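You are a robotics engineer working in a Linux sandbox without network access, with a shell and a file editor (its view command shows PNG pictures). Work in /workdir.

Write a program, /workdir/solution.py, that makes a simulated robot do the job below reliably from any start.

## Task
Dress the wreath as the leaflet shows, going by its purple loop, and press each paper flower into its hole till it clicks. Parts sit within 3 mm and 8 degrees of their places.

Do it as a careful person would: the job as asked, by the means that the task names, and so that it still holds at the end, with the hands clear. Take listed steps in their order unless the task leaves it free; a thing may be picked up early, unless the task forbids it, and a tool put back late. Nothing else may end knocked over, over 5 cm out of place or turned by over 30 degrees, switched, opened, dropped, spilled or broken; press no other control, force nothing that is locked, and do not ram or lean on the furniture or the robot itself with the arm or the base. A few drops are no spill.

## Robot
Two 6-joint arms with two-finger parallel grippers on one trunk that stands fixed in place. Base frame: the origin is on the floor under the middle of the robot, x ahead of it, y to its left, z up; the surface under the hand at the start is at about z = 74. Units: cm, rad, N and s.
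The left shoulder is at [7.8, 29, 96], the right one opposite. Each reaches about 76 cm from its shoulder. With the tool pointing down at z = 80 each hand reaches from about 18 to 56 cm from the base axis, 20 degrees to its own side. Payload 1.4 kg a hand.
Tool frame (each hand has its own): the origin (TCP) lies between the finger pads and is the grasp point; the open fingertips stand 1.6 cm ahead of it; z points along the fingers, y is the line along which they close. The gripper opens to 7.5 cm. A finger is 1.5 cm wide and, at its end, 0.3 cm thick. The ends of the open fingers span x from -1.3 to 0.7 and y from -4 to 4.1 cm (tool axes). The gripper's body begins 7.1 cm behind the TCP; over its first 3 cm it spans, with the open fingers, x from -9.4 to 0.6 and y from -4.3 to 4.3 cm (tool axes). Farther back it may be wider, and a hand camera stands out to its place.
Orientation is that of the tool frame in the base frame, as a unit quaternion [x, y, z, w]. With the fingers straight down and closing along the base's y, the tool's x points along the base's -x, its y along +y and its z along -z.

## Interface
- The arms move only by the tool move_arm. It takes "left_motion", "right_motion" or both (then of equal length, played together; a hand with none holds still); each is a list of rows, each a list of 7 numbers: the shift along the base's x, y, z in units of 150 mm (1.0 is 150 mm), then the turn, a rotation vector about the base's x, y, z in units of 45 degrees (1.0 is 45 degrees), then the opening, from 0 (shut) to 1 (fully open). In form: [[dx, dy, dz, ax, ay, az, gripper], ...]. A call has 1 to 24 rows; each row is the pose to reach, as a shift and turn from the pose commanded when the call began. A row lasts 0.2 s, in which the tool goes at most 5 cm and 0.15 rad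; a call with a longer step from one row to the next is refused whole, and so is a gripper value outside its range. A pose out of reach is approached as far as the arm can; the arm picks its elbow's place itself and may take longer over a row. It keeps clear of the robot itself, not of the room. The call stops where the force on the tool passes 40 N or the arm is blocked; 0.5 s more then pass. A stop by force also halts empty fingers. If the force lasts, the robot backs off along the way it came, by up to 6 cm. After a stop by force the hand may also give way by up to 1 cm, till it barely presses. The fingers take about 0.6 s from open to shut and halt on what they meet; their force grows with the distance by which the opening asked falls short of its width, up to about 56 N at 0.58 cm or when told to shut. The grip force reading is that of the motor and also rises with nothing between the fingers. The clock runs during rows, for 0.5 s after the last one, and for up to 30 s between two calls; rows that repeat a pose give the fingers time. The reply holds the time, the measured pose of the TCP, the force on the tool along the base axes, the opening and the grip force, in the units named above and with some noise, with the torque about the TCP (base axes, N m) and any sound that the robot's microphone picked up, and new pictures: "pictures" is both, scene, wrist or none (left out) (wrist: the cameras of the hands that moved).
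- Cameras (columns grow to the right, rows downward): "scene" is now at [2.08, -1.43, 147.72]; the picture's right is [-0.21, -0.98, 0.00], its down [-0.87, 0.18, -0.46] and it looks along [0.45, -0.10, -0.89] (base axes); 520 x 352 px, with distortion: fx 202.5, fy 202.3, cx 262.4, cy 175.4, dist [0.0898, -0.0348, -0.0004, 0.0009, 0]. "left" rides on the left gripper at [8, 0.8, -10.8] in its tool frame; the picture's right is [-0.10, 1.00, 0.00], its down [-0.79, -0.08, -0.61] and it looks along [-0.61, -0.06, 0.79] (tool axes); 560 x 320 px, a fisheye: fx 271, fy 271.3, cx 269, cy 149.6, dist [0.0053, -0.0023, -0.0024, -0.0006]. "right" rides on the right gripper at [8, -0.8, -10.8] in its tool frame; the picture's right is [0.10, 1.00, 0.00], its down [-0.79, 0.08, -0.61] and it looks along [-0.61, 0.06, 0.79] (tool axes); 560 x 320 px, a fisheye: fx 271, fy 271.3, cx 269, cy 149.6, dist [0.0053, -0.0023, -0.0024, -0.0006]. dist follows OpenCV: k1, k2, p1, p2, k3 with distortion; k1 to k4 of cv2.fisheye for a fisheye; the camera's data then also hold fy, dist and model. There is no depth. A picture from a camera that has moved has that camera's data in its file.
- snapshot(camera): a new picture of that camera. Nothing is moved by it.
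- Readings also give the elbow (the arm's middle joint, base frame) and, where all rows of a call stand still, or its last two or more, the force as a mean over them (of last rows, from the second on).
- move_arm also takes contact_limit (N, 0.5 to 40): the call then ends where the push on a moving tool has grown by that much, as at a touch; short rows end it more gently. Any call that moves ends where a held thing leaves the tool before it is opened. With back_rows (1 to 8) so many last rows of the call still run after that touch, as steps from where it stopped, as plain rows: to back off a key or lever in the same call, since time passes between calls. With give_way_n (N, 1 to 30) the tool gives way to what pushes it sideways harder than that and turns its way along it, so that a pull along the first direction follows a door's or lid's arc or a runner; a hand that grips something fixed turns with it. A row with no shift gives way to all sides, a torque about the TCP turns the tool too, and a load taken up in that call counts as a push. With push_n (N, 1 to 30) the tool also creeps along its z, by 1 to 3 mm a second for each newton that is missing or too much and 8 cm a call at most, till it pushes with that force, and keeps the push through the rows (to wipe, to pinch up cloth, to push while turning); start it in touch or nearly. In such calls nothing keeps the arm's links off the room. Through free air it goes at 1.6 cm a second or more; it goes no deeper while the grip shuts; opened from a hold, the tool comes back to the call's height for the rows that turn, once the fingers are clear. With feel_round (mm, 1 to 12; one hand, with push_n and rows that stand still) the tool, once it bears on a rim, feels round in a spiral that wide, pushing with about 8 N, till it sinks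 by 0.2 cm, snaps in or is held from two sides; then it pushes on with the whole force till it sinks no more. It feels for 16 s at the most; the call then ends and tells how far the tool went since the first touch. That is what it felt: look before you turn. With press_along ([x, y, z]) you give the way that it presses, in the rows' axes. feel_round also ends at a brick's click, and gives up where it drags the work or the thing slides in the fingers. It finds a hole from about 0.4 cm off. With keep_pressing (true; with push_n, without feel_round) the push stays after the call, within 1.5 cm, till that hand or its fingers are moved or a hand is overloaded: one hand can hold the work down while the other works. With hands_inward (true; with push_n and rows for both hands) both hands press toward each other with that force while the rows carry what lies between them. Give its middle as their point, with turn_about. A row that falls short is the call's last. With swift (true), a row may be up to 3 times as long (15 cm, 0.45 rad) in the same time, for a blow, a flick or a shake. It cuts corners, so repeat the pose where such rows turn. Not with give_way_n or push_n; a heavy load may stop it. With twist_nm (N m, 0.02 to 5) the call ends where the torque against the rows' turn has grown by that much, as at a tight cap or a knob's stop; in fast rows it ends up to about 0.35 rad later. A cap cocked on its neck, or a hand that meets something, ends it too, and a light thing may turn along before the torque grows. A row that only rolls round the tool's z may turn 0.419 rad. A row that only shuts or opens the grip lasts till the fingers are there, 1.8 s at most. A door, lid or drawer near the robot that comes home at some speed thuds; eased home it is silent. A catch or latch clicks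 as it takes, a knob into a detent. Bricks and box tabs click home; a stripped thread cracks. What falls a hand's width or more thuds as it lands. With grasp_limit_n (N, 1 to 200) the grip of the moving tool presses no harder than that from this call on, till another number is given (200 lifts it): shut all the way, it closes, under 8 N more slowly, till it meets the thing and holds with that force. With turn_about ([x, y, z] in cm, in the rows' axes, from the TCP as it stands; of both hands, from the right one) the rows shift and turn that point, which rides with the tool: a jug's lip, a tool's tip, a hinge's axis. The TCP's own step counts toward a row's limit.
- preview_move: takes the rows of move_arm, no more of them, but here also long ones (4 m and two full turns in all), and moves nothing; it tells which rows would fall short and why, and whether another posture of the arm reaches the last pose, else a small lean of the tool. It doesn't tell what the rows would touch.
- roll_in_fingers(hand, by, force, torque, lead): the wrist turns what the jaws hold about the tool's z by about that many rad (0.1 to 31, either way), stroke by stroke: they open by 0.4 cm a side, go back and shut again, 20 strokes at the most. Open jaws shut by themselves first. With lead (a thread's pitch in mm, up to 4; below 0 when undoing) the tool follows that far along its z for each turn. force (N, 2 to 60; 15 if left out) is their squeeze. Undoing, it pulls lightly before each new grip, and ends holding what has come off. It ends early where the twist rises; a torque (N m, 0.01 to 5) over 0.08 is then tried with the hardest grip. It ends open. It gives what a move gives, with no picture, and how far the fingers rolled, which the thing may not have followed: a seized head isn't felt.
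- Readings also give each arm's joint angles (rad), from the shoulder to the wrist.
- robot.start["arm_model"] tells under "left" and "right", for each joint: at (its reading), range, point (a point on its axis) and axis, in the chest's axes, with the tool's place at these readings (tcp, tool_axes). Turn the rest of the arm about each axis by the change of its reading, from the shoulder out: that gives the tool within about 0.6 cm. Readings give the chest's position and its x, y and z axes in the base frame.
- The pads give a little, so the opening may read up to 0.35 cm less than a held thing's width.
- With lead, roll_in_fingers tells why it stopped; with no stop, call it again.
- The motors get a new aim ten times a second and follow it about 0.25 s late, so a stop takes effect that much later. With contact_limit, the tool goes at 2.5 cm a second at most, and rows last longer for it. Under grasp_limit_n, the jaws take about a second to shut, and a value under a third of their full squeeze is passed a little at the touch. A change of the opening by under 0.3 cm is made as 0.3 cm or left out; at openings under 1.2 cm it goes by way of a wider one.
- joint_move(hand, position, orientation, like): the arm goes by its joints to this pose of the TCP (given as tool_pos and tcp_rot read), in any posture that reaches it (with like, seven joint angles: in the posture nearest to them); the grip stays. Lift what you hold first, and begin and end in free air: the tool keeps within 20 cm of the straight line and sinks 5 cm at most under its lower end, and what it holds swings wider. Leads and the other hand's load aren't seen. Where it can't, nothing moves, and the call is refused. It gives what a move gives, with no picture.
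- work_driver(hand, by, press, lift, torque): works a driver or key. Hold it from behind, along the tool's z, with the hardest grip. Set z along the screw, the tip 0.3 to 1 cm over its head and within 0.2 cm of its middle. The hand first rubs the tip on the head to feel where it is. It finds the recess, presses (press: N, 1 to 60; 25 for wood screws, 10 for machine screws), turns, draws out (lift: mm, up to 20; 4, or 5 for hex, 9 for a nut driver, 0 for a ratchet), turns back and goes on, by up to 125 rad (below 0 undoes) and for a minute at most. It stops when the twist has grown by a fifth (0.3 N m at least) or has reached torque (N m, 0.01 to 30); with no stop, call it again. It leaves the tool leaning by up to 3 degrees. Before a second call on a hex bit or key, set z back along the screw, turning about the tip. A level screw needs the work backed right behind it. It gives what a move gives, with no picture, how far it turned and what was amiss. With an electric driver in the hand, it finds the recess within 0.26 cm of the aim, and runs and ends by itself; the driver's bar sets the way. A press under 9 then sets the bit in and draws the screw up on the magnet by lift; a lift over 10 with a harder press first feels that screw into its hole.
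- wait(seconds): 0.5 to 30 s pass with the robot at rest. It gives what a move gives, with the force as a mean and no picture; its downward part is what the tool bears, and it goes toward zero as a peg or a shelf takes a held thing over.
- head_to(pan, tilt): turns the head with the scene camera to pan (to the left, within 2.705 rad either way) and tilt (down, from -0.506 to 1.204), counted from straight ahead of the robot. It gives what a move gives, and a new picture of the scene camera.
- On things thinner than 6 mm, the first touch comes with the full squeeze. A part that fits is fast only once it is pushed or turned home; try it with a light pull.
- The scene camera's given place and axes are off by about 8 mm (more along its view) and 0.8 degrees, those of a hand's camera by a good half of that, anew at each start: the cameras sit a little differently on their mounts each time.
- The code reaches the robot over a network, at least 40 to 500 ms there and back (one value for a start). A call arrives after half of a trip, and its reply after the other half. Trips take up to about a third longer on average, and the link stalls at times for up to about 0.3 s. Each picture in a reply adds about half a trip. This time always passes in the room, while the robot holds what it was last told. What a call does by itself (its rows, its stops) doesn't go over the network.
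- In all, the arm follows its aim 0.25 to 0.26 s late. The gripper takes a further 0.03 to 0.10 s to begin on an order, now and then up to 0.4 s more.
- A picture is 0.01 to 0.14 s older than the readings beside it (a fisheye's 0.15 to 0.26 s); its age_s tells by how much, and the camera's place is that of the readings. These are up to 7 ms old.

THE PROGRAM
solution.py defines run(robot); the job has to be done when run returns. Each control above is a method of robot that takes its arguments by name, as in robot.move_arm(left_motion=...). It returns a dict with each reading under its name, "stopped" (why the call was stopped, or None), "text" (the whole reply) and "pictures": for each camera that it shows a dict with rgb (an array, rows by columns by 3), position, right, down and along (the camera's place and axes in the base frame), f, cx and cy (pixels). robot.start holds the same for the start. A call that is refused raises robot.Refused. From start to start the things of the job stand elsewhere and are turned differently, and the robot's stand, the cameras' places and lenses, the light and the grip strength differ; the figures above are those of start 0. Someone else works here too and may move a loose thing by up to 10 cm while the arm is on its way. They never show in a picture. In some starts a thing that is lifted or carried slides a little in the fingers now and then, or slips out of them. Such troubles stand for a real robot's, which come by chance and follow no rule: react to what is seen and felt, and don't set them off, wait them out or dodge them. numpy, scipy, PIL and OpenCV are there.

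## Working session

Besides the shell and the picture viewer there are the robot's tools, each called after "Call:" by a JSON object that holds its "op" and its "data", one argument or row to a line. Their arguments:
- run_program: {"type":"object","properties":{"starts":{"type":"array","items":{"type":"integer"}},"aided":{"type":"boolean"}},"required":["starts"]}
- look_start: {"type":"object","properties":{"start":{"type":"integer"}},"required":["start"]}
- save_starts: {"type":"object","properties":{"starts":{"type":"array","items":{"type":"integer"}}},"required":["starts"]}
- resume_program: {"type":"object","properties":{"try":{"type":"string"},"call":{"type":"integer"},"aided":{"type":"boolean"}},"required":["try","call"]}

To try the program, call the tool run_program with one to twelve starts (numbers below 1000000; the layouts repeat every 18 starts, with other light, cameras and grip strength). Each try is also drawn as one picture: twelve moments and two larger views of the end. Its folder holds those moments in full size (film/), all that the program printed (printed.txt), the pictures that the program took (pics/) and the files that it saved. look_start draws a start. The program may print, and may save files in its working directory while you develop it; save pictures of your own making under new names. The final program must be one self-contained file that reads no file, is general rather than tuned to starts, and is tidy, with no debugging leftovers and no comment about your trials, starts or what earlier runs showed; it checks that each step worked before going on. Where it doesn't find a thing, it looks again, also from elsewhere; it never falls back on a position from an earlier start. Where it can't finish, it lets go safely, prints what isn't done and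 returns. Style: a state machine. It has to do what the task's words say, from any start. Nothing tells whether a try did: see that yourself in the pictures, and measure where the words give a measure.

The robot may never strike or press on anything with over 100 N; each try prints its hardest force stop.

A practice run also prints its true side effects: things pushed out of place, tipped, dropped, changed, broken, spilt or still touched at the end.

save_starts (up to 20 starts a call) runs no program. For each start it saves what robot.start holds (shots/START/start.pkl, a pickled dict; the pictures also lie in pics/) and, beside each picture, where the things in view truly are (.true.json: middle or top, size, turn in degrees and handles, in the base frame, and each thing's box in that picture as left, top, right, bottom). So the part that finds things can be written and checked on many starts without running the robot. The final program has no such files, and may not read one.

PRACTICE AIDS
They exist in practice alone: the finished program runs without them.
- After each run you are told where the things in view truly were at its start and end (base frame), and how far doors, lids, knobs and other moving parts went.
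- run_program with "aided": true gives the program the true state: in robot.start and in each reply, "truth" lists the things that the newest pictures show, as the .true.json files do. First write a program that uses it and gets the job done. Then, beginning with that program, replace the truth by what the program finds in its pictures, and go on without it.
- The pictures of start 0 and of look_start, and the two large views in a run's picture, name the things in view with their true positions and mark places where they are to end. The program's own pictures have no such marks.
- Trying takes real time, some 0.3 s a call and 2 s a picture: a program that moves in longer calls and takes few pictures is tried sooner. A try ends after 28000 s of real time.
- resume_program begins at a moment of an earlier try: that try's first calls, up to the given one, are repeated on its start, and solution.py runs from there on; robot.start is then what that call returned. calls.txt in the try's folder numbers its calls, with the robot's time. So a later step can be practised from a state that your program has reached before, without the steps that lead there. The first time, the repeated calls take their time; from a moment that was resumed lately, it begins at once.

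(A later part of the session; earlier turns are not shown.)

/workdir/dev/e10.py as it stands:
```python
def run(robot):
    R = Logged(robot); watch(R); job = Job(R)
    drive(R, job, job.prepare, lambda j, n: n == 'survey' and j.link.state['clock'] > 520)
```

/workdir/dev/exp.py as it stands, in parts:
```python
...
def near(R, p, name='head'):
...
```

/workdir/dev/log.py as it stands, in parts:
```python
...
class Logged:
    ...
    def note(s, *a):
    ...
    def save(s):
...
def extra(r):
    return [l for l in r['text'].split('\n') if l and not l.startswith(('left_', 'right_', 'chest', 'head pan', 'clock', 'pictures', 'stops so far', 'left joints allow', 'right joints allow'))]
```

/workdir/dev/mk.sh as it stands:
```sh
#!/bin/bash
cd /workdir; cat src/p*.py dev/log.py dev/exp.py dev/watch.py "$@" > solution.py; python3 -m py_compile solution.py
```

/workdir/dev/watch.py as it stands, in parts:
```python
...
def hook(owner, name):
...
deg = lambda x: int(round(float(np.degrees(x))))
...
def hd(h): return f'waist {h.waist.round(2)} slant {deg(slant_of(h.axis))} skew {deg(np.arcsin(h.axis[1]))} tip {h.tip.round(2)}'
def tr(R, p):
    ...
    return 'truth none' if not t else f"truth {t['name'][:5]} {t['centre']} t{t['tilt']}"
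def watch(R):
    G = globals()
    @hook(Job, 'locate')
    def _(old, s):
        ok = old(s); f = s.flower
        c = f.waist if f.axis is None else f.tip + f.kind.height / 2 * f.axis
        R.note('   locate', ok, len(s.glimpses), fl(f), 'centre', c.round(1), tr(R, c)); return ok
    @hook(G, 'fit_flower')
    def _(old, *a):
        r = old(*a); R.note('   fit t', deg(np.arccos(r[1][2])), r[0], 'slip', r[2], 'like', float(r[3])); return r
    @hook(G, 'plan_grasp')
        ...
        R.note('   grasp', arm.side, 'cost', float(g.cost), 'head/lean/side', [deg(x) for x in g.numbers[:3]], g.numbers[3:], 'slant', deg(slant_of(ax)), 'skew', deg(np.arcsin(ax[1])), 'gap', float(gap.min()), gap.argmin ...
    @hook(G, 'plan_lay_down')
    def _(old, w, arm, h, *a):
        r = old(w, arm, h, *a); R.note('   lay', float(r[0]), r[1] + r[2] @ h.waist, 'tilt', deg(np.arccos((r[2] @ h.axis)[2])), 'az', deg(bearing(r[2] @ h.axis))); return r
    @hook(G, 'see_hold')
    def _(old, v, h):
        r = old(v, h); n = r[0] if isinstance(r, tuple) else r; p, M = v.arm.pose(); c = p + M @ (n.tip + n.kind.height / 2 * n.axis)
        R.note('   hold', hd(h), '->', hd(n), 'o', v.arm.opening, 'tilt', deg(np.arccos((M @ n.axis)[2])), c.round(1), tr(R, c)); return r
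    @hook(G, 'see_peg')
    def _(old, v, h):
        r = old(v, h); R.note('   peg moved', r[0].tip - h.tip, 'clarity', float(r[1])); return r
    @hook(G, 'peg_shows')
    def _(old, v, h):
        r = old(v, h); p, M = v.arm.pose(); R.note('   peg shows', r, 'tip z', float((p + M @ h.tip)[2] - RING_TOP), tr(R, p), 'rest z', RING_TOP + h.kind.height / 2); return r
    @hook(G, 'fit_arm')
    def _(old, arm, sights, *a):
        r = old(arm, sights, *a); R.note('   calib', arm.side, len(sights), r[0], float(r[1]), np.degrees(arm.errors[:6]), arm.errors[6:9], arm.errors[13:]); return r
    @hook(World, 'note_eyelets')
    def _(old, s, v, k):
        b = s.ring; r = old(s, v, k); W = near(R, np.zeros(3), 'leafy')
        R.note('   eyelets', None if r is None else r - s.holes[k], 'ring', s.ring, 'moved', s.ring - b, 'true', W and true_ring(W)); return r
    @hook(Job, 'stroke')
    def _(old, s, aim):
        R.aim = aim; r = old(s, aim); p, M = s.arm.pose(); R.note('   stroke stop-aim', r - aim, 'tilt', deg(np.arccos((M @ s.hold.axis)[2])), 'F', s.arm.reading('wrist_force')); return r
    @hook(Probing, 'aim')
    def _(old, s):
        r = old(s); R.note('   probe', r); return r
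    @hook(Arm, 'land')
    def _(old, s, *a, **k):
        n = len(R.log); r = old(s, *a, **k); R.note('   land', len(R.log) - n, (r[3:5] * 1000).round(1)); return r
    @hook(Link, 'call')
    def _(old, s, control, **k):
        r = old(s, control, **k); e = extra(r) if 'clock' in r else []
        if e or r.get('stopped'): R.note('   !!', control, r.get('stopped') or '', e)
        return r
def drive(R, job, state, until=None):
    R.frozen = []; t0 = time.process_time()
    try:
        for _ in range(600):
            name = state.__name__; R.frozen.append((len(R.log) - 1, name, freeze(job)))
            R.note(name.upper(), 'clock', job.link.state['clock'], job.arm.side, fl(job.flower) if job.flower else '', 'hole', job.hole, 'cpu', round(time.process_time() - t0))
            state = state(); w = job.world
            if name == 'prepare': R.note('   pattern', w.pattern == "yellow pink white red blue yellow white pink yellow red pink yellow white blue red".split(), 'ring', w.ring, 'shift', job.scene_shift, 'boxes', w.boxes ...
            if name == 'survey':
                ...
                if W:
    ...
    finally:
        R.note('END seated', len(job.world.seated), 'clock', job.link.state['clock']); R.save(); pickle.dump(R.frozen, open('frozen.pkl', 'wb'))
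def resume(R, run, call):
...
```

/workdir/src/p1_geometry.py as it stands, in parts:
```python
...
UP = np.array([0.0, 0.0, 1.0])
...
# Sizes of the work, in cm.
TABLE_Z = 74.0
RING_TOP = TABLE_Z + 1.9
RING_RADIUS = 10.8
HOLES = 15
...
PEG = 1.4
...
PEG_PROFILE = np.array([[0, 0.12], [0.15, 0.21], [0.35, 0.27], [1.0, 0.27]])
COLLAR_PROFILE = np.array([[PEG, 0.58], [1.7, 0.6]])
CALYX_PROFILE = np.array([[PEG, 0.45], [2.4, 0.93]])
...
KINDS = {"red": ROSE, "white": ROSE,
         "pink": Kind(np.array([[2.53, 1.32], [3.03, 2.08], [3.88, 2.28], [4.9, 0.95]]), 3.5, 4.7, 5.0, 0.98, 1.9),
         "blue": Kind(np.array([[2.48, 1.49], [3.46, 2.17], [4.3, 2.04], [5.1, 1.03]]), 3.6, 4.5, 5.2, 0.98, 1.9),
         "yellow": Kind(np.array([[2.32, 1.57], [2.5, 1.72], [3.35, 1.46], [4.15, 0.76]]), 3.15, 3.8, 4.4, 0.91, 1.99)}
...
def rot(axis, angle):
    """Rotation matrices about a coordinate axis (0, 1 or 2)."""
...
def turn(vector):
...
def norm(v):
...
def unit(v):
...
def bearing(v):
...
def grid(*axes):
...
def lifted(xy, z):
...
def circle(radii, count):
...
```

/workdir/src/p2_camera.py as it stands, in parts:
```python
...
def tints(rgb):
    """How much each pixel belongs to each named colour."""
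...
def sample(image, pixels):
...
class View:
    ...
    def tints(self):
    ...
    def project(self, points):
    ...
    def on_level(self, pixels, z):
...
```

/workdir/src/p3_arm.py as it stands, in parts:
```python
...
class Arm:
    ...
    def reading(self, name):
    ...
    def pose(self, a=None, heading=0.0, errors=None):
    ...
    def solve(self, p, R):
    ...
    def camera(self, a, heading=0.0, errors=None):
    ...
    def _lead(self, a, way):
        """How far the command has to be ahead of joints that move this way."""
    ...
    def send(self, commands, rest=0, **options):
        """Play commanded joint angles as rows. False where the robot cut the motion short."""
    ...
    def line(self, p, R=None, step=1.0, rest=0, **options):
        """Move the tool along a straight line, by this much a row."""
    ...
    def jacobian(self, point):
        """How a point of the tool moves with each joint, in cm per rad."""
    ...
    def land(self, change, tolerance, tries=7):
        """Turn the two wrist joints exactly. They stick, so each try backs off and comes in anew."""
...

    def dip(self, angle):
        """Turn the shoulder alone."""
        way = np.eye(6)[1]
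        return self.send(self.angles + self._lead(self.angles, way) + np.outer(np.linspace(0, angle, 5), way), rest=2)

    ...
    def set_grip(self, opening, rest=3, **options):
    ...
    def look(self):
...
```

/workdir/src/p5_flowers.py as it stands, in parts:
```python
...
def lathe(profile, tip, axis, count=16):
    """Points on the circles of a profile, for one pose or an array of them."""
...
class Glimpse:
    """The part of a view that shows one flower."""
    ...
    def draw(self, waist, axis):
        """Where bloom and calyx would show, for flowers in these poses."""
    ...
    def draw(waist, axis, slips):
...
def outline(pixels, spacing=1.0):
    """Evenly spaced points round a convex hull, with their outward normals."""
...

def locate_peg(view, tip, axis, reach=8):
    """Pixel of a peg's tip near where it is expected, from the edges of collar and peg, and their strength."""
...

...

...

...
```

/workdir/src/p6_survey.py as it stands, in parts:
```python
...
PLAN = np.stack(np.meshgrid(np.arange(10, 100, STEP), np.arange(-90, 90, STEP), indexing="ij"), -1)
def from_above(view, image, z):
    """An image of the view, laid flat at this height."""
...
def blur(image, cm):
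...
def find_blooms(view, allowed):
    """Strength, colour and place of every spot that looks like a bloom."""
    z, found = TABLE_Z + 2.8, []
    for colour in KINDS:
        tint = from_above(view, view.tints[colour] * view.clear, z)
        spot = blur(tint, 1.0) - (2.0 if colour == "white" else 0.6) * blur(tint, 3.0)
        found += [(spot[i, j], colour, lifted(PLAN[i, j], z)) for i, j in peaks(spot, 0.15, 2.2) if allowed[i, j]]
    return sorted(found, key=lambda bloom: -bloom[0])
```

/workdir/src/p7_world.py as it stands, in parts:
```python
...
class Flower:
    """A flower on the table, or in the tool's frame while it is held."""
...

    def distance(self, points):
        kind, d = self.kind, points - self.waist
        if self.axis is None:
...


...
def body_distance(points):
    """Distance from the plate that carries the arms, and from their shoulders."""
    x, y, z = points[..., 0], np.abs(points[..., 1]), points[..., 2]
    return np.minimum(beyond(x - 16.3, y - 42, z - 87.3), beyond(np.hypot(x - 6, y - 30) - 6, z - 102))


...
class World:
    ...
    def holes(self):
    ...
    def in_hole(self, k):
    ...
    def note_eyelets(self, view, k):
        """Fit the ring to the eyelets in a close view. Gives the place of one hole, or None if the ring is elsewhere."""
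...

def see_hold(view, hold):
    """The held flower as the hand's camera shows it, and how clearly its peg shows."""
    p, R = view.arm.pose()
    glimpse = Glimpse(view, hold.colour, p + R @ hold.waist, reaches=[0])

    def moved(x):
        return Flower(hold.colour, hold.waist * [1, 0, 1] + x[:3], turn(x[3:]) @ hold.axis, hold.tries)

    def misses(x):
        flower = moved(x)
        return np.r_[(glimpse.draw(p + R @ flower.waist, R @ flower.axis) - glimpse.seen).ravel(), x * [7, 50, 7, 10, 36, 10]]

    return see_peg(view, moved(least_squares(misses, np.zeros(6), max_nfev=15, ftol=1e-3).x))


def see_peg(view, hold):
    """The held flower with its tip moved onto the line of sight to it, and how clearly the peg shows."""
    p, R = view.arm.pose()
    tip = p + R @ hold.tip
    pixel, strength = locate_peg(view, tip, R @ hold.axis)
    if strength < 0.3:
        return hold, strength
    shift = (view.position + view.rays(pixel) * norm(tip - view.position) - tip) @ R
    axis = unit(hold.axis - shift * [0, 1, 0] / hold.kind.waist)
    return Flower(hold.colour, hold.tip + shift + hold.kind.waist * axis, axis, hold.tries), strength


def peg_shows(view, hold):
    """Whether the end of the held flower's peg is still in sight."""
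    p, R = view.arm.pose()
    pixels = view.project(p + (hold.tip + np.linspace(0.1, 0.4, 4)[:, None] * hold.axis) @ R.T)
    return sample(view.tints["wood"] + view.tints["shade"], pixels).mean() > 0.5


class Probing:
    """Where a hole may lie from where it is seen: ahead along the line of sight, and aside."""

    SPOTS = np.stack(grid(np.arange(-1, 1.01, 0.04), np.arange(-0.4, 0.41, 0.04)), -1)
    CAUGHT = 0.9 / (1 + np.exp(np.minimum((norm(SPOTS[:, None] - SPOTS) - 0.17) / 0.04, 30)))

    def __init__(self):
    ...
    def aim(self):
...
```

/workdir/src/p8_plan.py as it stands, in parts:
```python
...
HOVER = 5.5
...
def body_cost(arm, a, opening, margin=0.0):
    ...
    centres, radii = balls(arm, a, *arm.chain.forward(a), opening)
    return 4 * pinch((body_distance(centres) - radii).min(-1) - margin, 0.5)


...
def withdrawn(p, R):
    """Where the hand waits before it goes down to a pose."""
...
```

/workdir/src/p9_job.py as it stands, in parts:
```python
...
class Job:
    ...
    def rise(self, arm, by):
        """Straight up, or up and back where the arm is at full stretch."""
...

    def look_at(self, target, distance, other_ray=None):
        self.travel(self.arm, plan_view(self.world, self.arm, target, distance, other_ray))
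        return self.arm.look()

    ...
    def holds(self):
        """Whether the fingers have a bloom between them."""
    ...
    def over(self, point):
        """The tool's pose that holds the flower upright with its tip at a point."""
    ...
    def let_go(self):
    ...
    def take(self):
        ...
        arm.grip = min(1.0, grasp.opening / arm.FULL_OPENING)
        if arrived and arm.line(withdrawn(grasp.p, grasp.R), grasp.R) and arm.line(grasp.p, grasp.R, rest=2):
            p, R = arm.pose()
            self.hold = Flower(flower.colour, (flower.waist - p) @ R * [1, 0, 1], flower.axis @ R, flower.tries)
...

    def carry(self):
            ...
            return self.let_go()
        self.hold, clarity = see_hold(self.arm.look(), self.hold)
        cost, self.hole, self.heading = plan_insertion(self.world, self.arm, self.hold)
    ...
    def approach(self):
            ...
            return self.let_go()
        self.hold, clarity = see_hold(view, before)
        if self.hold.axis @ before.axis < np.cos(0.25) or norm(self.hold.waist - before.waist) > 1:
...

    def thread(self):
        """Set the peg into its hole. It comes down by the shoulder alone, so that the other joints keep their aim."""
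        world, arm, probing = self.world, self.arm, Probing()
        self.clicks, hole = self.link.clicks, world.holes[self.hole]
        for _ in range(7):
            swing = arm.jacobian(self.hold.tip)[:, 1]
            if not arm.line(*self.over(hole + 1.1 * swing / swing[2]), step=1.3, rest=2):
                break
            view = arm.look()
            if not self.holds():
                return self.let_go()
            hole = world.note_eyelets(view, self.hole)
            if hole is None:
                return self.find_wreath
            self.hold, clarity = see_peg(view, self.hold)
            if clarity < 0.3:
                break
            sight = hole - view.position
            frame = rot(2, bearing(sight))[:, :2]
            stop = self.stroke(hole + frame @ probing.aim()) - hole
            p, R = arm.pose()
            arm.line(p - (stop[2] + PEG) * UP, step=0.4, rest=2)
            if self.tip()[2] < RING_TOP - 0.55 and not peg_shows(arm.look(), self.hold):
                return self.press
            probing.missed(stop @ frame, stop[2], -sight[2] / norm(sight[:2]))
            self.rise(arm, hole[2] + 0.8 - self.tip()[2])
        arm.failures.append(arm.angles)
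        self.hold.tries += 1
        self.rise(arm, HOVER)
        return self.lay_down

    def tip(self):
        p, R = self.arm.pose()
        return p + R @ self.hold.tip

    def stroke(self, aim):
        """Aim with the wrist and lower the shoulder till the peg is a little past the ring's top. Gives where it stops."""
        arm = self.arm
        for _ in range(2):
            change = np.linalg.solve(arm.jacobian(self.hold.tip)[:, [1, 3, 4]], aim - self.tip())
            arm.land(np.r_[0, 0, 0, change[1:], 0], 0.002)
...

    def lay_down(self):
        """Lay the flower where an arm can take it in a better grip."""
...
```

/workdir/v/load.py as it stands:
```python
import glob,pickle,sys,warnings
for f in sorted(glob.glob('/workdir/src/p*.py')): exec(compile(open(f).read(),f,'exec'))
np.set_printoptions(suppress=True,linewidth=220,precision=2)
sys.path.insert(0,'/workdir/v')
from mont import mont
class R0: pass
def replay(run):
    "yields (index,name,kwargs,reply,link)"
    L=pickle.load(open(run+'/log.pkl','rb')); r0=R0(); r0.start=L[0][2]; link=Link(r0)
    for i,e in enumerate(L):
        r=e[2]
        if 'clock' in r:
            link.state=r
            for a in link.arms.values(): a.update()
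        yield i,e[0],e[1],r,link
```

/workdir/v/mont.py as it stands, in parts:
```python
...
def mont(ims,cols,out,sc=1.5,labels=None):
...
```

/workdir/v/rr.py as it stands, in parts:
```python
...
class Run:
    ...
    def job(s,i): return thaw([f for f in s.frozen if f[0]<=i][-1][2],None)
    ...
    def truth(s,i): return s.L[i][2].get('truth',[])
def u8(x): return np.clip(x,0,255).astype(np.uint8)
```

```bash
cd /workdir; cp -r src /tmp/src_013; python3 - <<'E'
def sub(f,a,b,cnt=1):
    s=open(f).read(); assert s.count(a)>=1,(f,a); open(f,'w').write(s.replace(a,b) if cnt==0 else s.replace(a,b,cnt))
def cut(f,a,b,new):
    s=open(f).read(); i=s.index(a); j=len(s) if b is None else s.index(b,i); open(f,'w').write(s[:i]+new+s[j:])
# --- peg
cut('src/p5_flowers.py','def locate_peg',None,'''def landmarks(view, tip, axis):
    """Pixels of a peg's tip and of the point of its collar's rim that is nearest to the camera."""
    toward = view.position - tip
    rim = tip + PEG * axis + COLLAR_PROFILE[0, 1] * unit(toward - (toward @ axis) * axis)
    return view.project(np.array([tip, rim]))


def locate_peg(view, tip, axis, reach=8):
    """The landmarks of a peg near where it is expected, from the edges of collar and peg, and their strength."""
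    r, g, b = cv2.split(cv2.GaussianBlur(view.rgb, (0, 0), 0.6))
    image = np.dstack([np.sqrt(r + g + b) / 5, 10 * (g - r) / (g + r + 20)])
    end, rim = landmarks(view, tip, axis)
    up = unit(rim - end)

    def edges(profile):
        points, normals = outline(view.project(lathe(profile, tip, axis)))
        lower = normals @ up < 0.3
        return points[lower], normals[lower]

    def steps(points, normals):
        return sample(image, points + normals) - sample(image, points - normals)

    points, normals = edges(COLLAR_PROFILE)
    shifts = np.stack(grid(*[np.arange(-reach, reach + 0.1, 0.5)] * 2), -1)
    shift = shifts[np.argmax(np.tanh(steps(points + shifts[:, None], normals)[..., 0]).mean(1))]
    points, normals = edges(PEG_PROFILE)
    share = np.clip((rim - points) @ up / (norm(rim - end) - 3), 0, 1)[:, None]
    across, swing, along = grid(np.arange(-1.5, 1.6, 0.5), np.arange(-3, 3.1, 0.25), np.arange(-7, 5.1, 0.25))
    side = up[::-1] * [1, -1]
    moved = points + shift + (across[:, None, None] + swing[:, None, None] * share) * side + along[:, None, None] * share * up
    strength = np.tanh(norm(steps(moved, normals))).mean(1)
    best = np.argmax(strength - 0.01 * across ** 2 - 0.002 * swing ** 2 - 0.0005 * along ** 2)
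    return np.array([end + (across[best] + swing[best]) * side + along[best] * up, rim]) + shift, strength[best]
''')
cut('src/p7_world.py','def see_hold',None,'''def see_hold(view, hold):
    """The held flower as the hand's camera shows it."""
    p, R = view.arm.pose()
    glimpse = Glimpse(view, hold.colour, p + R @ hold.waist, reaches=[0])
    hold = hold.moved(np.r_[0, -hold.waist[1], 0, 0, 0, 0])

    def misses(x):
        flower = hold.moved(x)
        return np.r_[(glimpse.draw(p + R @ flower.waist, R @ flower.axis) - glimpse.seen).ravel(), x * [7, 50, 7, 10, 36, 10]]

    hold = hold.moved(least_squares(misses, np.zeros(6), max_nfev=15, ftol=1e-3).x)
    return see_peg(view, hold, clarity=0.45) or hold


def see_peg(view, hold, clarity=0.3):
    """The held flower, turned and shifted so that its peg lies where it shows. None if it does not show clearly."""
    p, R = view.arm.pose()
    seen, strength = locate_peg(view, p + R @ hold.tip, R @ hold.axis)

    def misses(x):
        flower = hold.moved(x)
        off = landmarks(view, p + R @ flower.tip, R @ flower.axis) - seen
        return np.r_[off[0] / 0.1, off[1] / 0.6, x / [0.06, 0.06, 0.06, 0.08, 0.08, 0.08]]

    return hold.moved(least_squares(misses, np.zeros(6)).x) if strength > clarity else None


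def see_contact(view, hold, hole):
    """Where the held flower's tip appears on the ring, from the eyelet's middle, and whether it is out of sight."""
    p, R = view.arm.pose()
    tip, axis = p + R @ hold.tip, R @ hold.axis
    beside = np.ones(view.rgb.shape[:2], np.float32)
    for profile in (PEG_PROFILE + [-0.05, 0.06], np.vstack([PEG_PROFILE[2:] + [0, 0.06], COLLAR_PROFILE]), CALYX_PROFILE):
        cv2.fillConvexPoly(beside, cv2.convexHull(view.project(lathe(profile, tip, axis)).round().astype(np.int32)), 0)
    patch = np.stack(np.meshgrid(*[np.linspace(-1.25, 1.25, 101)] * 3, indexing="ij"), -1)[:, :, 50]
    pixels, radius = view.project(hole + patch), norm(patch)
    red, beside = sample(view.rgb[..., 0], pixels), sample(beside, pixels)
    brass = np.clip((red / np.median(red[beside > 0.5]) - 1.2) / 0.6, 0, 1)
    fit = cv2.filter2D((brass - 0.4) * beside, -1, (np.abs(radius - 0.52) < 0.15).astype(np.float32), borderType=cv2.BORDER_CONSTANT)
    middle = patch[radius < 0.6][fit[radius < 0.6].argmax()]
    rim = (np.abs(norm(patch - middle) - 0.52) < 0.08) & (beside > 0.5)
    bright = np.median(sample(view.rgb[..., 1], pixels)[rim]) if rim.any() else np.inf
    end = view.project(tip + np.linspace(0.1, 0.35, 6)[:, None] * axis)
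    gone = (sample(view.tints["green"], end) > 0.5) | (sample(view.rgb[..., 1], end) > 0.8 * bright)
    return view.on_level(view.project(tip), RING_TOP) - hole - middle, gone.mean() > 0.4
''')
sub('src/p7_world.py','''    def distance(self, points):
        kind, d''','''    def moved(self, x):
        """This flower, shifted and turned about its waist by six numbers."""
        return Flower(self.colour, self.waist + x[:3], turn(x[3:]) @ self.axis, self.tries)

    def distance(self, points):
        kind, d''')
# --- blooms
cut('src/p6_survey.py','    z, found = TABLE_Z + 2.8','        found +=','''    z, found = TABLE_Z + 2.8, []
    points = lifted(PLAN, z)
    sights = points + (view.position - points) * min(1, (PLATE_TOP - z) / (view.position[2] - z))
    clear = from_above(view, view.clear, z) * (body_distance(sights) > 0.4)
    fringe = blur(from_above(view, view.tints["purple"] + view.tints["blue"], z), 1.5)  # these mix with wood to grey
    for colour in KINDS:
        tint = (from_above(view, view.tints[colour], z) * clear).astype(np.float32)
        spot = blur(tint, 1.0) - (2.0 * blur(tint, 3.0) + fringe if colour == "white" else 0.6 * blur(tint, 3.0))
''')
sub('src/p1_geometry.py','TABLE_Z = 74.0\n','TABLE_Z = 74.0\nPLATE_TOP = 87.3\n')
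sub('src/p7_world.py','z - 87.3','z - PLATE_TOP')
sub('src/p8_plan.py','.min(-1) - margin, 0.5)','.min(-1) - margin - 0.6, 0.5)')
# --- arm
sub('src/p3_arm.py','way = np.eye(6)[1]\n        return self.send(self.angles + self._lead(self.angles, way) + np.outer(np.linspace(0, angle, 5), way), rest=2)',
 'way = np.sign(angle) * np.eye(6)[1]\n        return self.send(self.angles + self._lead(self.angles, way) + np.outer(np.linspace(0, abs(angle), 5), way), rest)')
sub('src/p3_arm.py','def dip(self, angle):','def dip(self, angle, rest=0):')
# --- job
f='src/p9_job.py'
sub(f,'''    def look_at(self, target, distance, other_ray=None):
''','''    def look_at(self, target, distance, other_ray=None):
        self.arm.grip = 1.0
''')
sub(f,'''        if arrived and arm.line(withdrawn(grasp.p, grasp.R), grasp.R) and arm.line(grasp.p, grasp.R, rest=2):
''','''        if arrived and arm.line(withdrawn(grasp.p, grasp.R), grasp.R):
            arm.line(grasp.p, grasp.R, rest=2)
''')
sub(f,'self.hold, clarity = see_hold(self.arm.look(), self.hold)','self.hold = see_hold(self.arm.look(), self.hold)')
sub(f,'self.hold, clarity = see_hold(view, before)','self.hold = see_hold(view, before)')
cut(f,'    def thread(self):','    def lay_down(self):','''    def thread(self):
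        """Set the peg into its hole. Where it meets the ring beside the hole, that tells how far from the camera it is."""
        world, arm = self.world, self.arm
        self.clicks, hole = self.link.clicks, world.holes[self.hole]
        for _ in range(7):
            swing = arm.jacobian(self.hold.tip)[:, 1]
            if not arm.line(*self.over(hole + 1.1 * swing / swing[2]), step=1.3, rest=2):
                break
            view = arm.look()
            if not self.holds():
                return self.let_go()
            hole, hold = world.note_eyelets(view, self.hole), see_peg(view, self.hold)
            if hole is None:
                return self.find_wreath
            if hold is None:
                break
            turned, self.hold = hold.axis @ self.hold.axis < np.cos(0.08), hold
            if turned:
                continue
            self.stroke(hole - 0.1 * UP)
            spot, inside = see_contact(arm.look(), hold, hole)
            ray = unit(hole - view.position)
            ahead, aside, _ = spot @ rot(2, bearing(ray))
            farther = (spot + hole - self.tip())[:2] @ ray[:2] / norm(ray[:2]) ** 2
            if not inside and -0.5 < ahead < 0.25 and abs(aside) < 0.25:
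                self.sink(0.6)
                inside = see_contact(arm.look(), hold, hole)[1]
            if inside:
                self.sink(self.tip()[2] + PEG - RING_TOP + 0.1)
                return self.press
            self.shoulder_to(RING_TOP + 1.0)
            hold.waist += np.clip(farther, -0.6, 0.6) * ray @ arm.pose()[1]
        arm.failures.append(arm.angles)
        self.hold.tries += 1
        self.rise(arm, HOVER)
        return self.lay_down

    def tip(self):
        p, R = self.arm.pose()
        return p + R @ self.hold.tip

    def shoulder_to(self, z, rest=0):
        self.arm.dip((z - self.tip()[2]) / self.arm.jacobian(self.hold.tip)[2, 1], rest)

    def sink(self, by):
        self.arm.line(self.arm.pose()[0] - by * UP, step=0.4, rest=2)

    def stroke(self, aim):
        """Aim with the wrist, then come down by the shoulder alone, so that the other joints keep their aim."""
        arm = self.arm
        for _ in range(2):
            change = np.linalg.solve(arm.jacobian(self.hold.tip)[:, [1, 3, 4]], aim - self.tip())
            arm.land(np.r_[0, 0, 0, change[1:], 0], 0.0025)
        self.shoulder_to(RING_TOP - 0.85, rest=3)

    def press(self):
        """Press till it clicks. A flower that does not is let go for a moment, so that it stands straight."""
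        arm = self.arm
        for _ in range(3):
            for force in (21, 26, 31):
                if self.link.clicks == self.clicks:
                    arm.press(self.hold.tip, -np.outer([0.6 * force, 0.85 * force] + [force] * 4 + [0.5 * force, 6], UP))
            arm.press(self.hold.tip, [0 * UP], rest=1)
            if self.link.clicks > self.clicks:
                self.world.seated.add(self.hole)
                return self.let_go()
            if not self.holds():
                return self.let_go()
            if not see_contact(arm.look(), self.hold, self.world.holes[self.hole])[1]:
                self.hold.tries += 1
                self.rise(arm, HOVER)
                return self.carry
            arm.set_grip(arm.opening + 0.9, rest=4)
            arm.set_grip(0, rest=6, grasp_limit_n=self.GRIP_FORCE)
        self.flower = self.world.in_hole(self.hole)
        self.flower.tries = self.hold.tries + 1
        self.world.flowers.append(self.flower)
        return self.let_go()

''')
# --- dev
f='dev/watch.py'
cut(f,"    @hook(G, 'see_peg')","    @hook(G, 'fit_arm')",'''    @hook(G, 'locate_peg')
    def _(old, v, tip, axis, *a):
        r = old(v, tip, axis, *a); R.peg = (r[0] - landmarks(v, tip, axis)).ravel().round(1), round(float(r[1]), 2); return r
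    @hook(G, 'see_peg')
    def _(old, v, h, **k):
        r = old(v, h, **k); R.views.append((len(R.log) - 1, 'peg', h.moved(np.zeros(6)), r and r.moved(np.zeros(6))))
        if not k or not r: p, M = v.arm.pose(); R.note('   peg', *R.peg, r and hd(r), r and f'tilt {deg(np.arccos((M @ r.axis)[2]))}', tr(R, p)[-4:])
        return r
    @hook(G, 'see_contact')
    def _(old, v, h, hole):
        r = old(v, h, hole); p, M = v.arm.pose(); F = rot(2, bearing(hole - v.position)); R.views.append((len(R.log) - 1, 'contact', h.moved(np.zeros(6)), hole)); t = near(R, p)
        R.note('   contact', 'IN' if r[1] else 'out', 'spot', (r[0] @ F)[:2], 'believed', (p + M @ h.tip - hole) @ F, 'true z', t and round(t['centre'][2] - t['size'][2] / 2 - RING_TOP, 2), tr(R, p)[-4:]); return r
    @hook(Arm, 'press')
    def _(old, s, point, forces, **k):
        r = old(s, point, forces, **k); f = norm(np.array(forces)).max()
        if f:
            F = s.reading('wrist_force'); s.look(); p, M = s.pose(); t = near(R, p)
            R.note('   pressed', float(f), 'lever', (s.jacobian(point)[2, 3:]).round(1), 'o', s.opening, 'true z', t and round(t['centre'][2] - t['size'][2] / 2 - RING_TOP, 2), tr(R, p)[-4:])
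        return r
''')
cut(f,"    @hook(Job, 'stroke')","    @hook(Arm, 'land')","")
sub(f,"def watch(R):\n","def watch(R):\n    R.views = []\n")
sub(f,"R.save(); pickle.dump(R.frozen","R.save(); pickle.dump([(i, n, *[x.__dict__ if isinstance(x, Flower) else x for x in a]) for i, n, *a in R.views], open('views.pkl', 'wb')); pickle.dump(R.frozen")
sub(f,"R.note('   land', len(R.log) - n, (r[3:5] * 1000).round(1)); return r","\n        if len(R.log) - n > 5: R.note('   land', len(R.log) - n, (r[3:5] * 1000).round(1))\n        return r")
sub('dev/log.py',"'stops so far', ","'stops so far', 'stopped in', ")
E
grep -n "stops so far" dev/log.py | head -2; grep -n "!! move_arm" runs/013_start7/notes.txt | sed -n 3p | cut -c1-100
cat > v/p1.py <<'E'
# peg tracking on run 013
exec(open('/workdir/v/rr.py').read())
ims=[];lab=[]
for name,seq in (('013_start3',[59,67,80,94,105]),('013_start3',[153,164]),('013_start3',[197,204,216]),('013_start0',[60,70,78,89]),('013_start0',[177]),('013_start7',[59,75,83,95,105])):
    r=Run(name); h=r.job(seq[0]).hold
    for i in seq:
        if 'pictures' not in r.L[i][2] or not r.L[i][2]['pictures']: print('nopic',i); continue
        v=r.view(i); p,M=v.arm.pose(); n=see_peg(v,h); seen,s=locate_peg(v,p+M@h.tip,M@h.axis)
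        T=min([t for t in r.truth(i) if 'head' in t['name']],key=lambda t:norm(np.array(t['centre'])-p))
        print(name,i,(seen-landmarks(v,p+M@h.tip,M@h.axis)).ravel().round(1),round(float(s),2),hd(n),'tilt',deg(np.arccos((M@n.axis)[2])),'true',T['tilt']); h=n
        im=cv2.resize(u8(v.rgb[30:130,235:315,::-1]),None,fx=3,fy=3,interpolation=cv2.INTER_CUBIC)
        for prof in (PEG_PROFILE,COLLAR_PROFILE):
            for q in outline(v.project(lathe(prof,p+M@h.tip,M@h.axis)),1.5)[0]: cv2.circle(im,tuple(((q-[235,30])*3+1).round().astype(int).tolist()),0,(255,0,0),-1)
        ims.append(im); lab.append(str(i))
mont(ims,7,'/workdir/v/a.png',1,lab)
E
python3 v/p1.py
```

```text
25:    return [l for l in r['text'].split('\n') if l and not l.startswith(('left_', 'right_', 'chest', 'head pan', 'clock', 'pictures', 'stops so far', 'stopped in', 'left joints allow', 'right joints allow'))]
73:131:    !! move_arm  ['stops so far: 1']
013_start3 59 [0.2 1.2 0.  2. ] 0.67 waist [ 0.04 -0.01  0.75] slant 32 skew -1 tip [1.89 0.02 3.72] tilt 1 true 1
013_start3 67 [ 1.9 -8.1  1.  -1.5] 0.68 waist [ 0.07 -0.03  0.75] slant 47 skew -3 tip [2.61 0.18 3.15] tilt 16 true 18
013_start3 80 [ 0.7 -2.5  0.5  1.5] 0.69 waist [ 0.04 -0.03  0.73] slant 56 skew -4 tip [2.93 0.24 2.7 ] tilt 25 true 24
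013_start3 94 [-0.  -0.2  0.   2. ] 0.64 waist [ 0.01 -0.03  0.71] slant 61 skew -4 tip [3.05 0.24 2.41] tilt 29 true 29
013_start3 105 [-0.  -2.7  0.   1.5] 0.62 waist [ 0.11 -0.02  0.73] slant 72 skew -5 tip [3.43 0.26 1.81] tilt 40 true 35
013_start3 153 [-0.3 -1.  -2.   0.5] 0.59 waist [-0.37 -0.08  1.01] slant 35 skew 8 tip [ 1.66 -0.6   3.94] tilt 3 true 2
013_start3 164 [-1.4 -0.8 -1.5  0. ] 0.59 waist [-0.37 -0.1   1.01] slant 36 skew 9 tip [ 1.75 -0.68  3.87] tilt 4 true 2
013_start3 197 [-1.   0.3 -1.   0.5] 0.8 waist [-0.16 -0.01  0.62] slant 31 skew -5 tip [1.7  0.32 3.68] tilt 1 true 1
013_start3 204 [ 0.3 -2.7  0.  -0.5] 0.8 waist [-0.17 -0.01  0.61] slant 36 skew -5 tip [1.96 0.31 3.5 ] tilt 6 true 7
013_start3 216 [ 0.6 -2.   0.5  0. ] 0.83 waist [-0.18 -0.    0.61] slant 41 skew -5 tip [2.17 0.31 3.31] tilt 10 true 11
013_start0 60 [-0.8 -0.1  0.5  1. ] 0.72 waist [0.08 0.05 1.03] slant 36 skew -8 tip [2.15 0.57 3.93] tilt 2 true 3
013_start0 70 [ 3.6 -6.9  2.5 -0.5] 0.69 waist [0.09 0.1  1.02] slant 50 skew -9 tip [2.81 0.64 3.31] tilt 15 true 16
013_start0 78 [ 2.8 -3.   2.   3. ] 0.73 waist [0.06 0.16 0.99] slant 64 skew -8 tip [3.26 0.67 2.57] tilt 29 true 27
013_start0 89 [ 2.5 -1.2  1.   2. ] 0.67 waist [0.12 0.18 0.99] slant 73 skew -9 tip [3.52 0.71 2.05] tilt 38 true 37
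013_start0 177 [1.8 0.9 1.  0.5] 0.78 waist [-0.18 -0.01  0.77] slant 31 skew 6 tip [ 1.69 -0.38  3.83] tilt 1 true 2
013_start7 59 [-0.   2.1 -0.5  3. ] 0.7 waist [0.05 0.   1.32] slant 38 skew 21 tip [ 2.1  -1.27  3.99] tilt 0 true 2
013_start7 75 [-0.1 -2.  -0.5  1. ] 0.72 waist [-0.   -0.02  1.29] slant 44 skew 20 tip [ 2.33 -1.27  3.73] tilt 6 true 5
013_start7 83 [-0.8 -2.2 -1.   0.5] 0.69 waist [-0.02 -0.06  1.28] slant 50 skew 20 tip [ 2.57 -1.3   3.45] tilt 12 true 10
013_start7 95 [-2.2 -2.3 -1.   1. ] 0.7 waist [-0.01 -0.08  1.27] slant 59 skew 22 tip [ 2.87 -1.4   2.98] tilt 20 true 17
013_start7 105 [-3.3 -1.2 -1.   2. ] 0.71 waist [ 0.04 -0.1   1.28] slant 71 skew 23 tip [ 3.15 -1.53  2.38] tilt 30 true 25
```

```bash
cd /workdir; sed -i 's/COLLAR_PROFILE = np.array(\[\[PEG, 0.58\], \[1.7, 0.6\]\])/COLLAR_PROFILE = np.array([[1.47, 0.59], [1.75, 0.6]])/' src/p1_geometry.py
sed -i 's/rim = tip + PEG \* axis + COLLAR_PROFILE\[0, 1\] \* unit(toward - (toward @ axis) \* axis)/rim = tip + COLLAR_PROFILE[0] @ [axis, unit(toward - (toward @ axis) * axis)]/' src/p5_flowers.py
python3 v/p1.py | cut -c1-130 | awk '{print $2,$3,$4,$5,$6,$7,$(NF-3),$(NF-2),$(NF-1),$NF}' | column -c 200
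cat > v/p2.py <<'E'
exec(open('/workdir/v/rr.py').read())
for name,seq,cs in (('013_start3',[59,67],[77]),('013_start3',[153,164],[175]),('013_start3',[197,204],[213]),('013_start3',[197,204,216],[232]),('013_start0',[60],[67]),('013_start0',[177],[191]),('013_start7',[59,75],[80])):
    r=Run(name); j=r.job(seq[0]); h=j.hold
    for i in seq: v=r.view(i); h=see_peg(v,h); hole=j.world.note_eyelets(v,j.hole)
    for i in cs:
        v=r.view(i); s,ins=see_contact(v,h,hole); F=rot(2,bearing(hole-v.position)); p,M=v.arm.pose(); print(name,i,ins,s@F,(p+M@h.tip-hole)@F)
E
python3 v/p2.py
```

```text
013_start3 77 False [-1.22  0.02  0.  ] [-0.47 -0.07 -0.62]
013_start3 175 True [-1.23  0.06  0.  ] [ 0.27 -0.12 -1.19]
013_start3 213 False [-0.3  -0.07  0.  ] [ 0.17  0.02 -0.53]
013_start3 232 False [-0.54 -0.11  0.  ] [-0.13 -0.04 -0.54]
013_start0 67 False [-0.16 -0.07  0.  ] [ 0.79 -0.09 -0.61]
013_start0 191 True [-1.71  0.01  0.  ] [ 0.25 -0.02 -1.28]
013_start7 80 False [-0.52  0.04  0.  ] [ 0.28  0.04 -0.48]bash: column: command not found
```

```bash
cd /workdir; sed -i 's/> 520/> 600/' dev/e10.py; dev/mk.sh dev/e10.py; python3 -m pyflakes solution.py 2>/dev/null | head
```

```text
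(no output)
```

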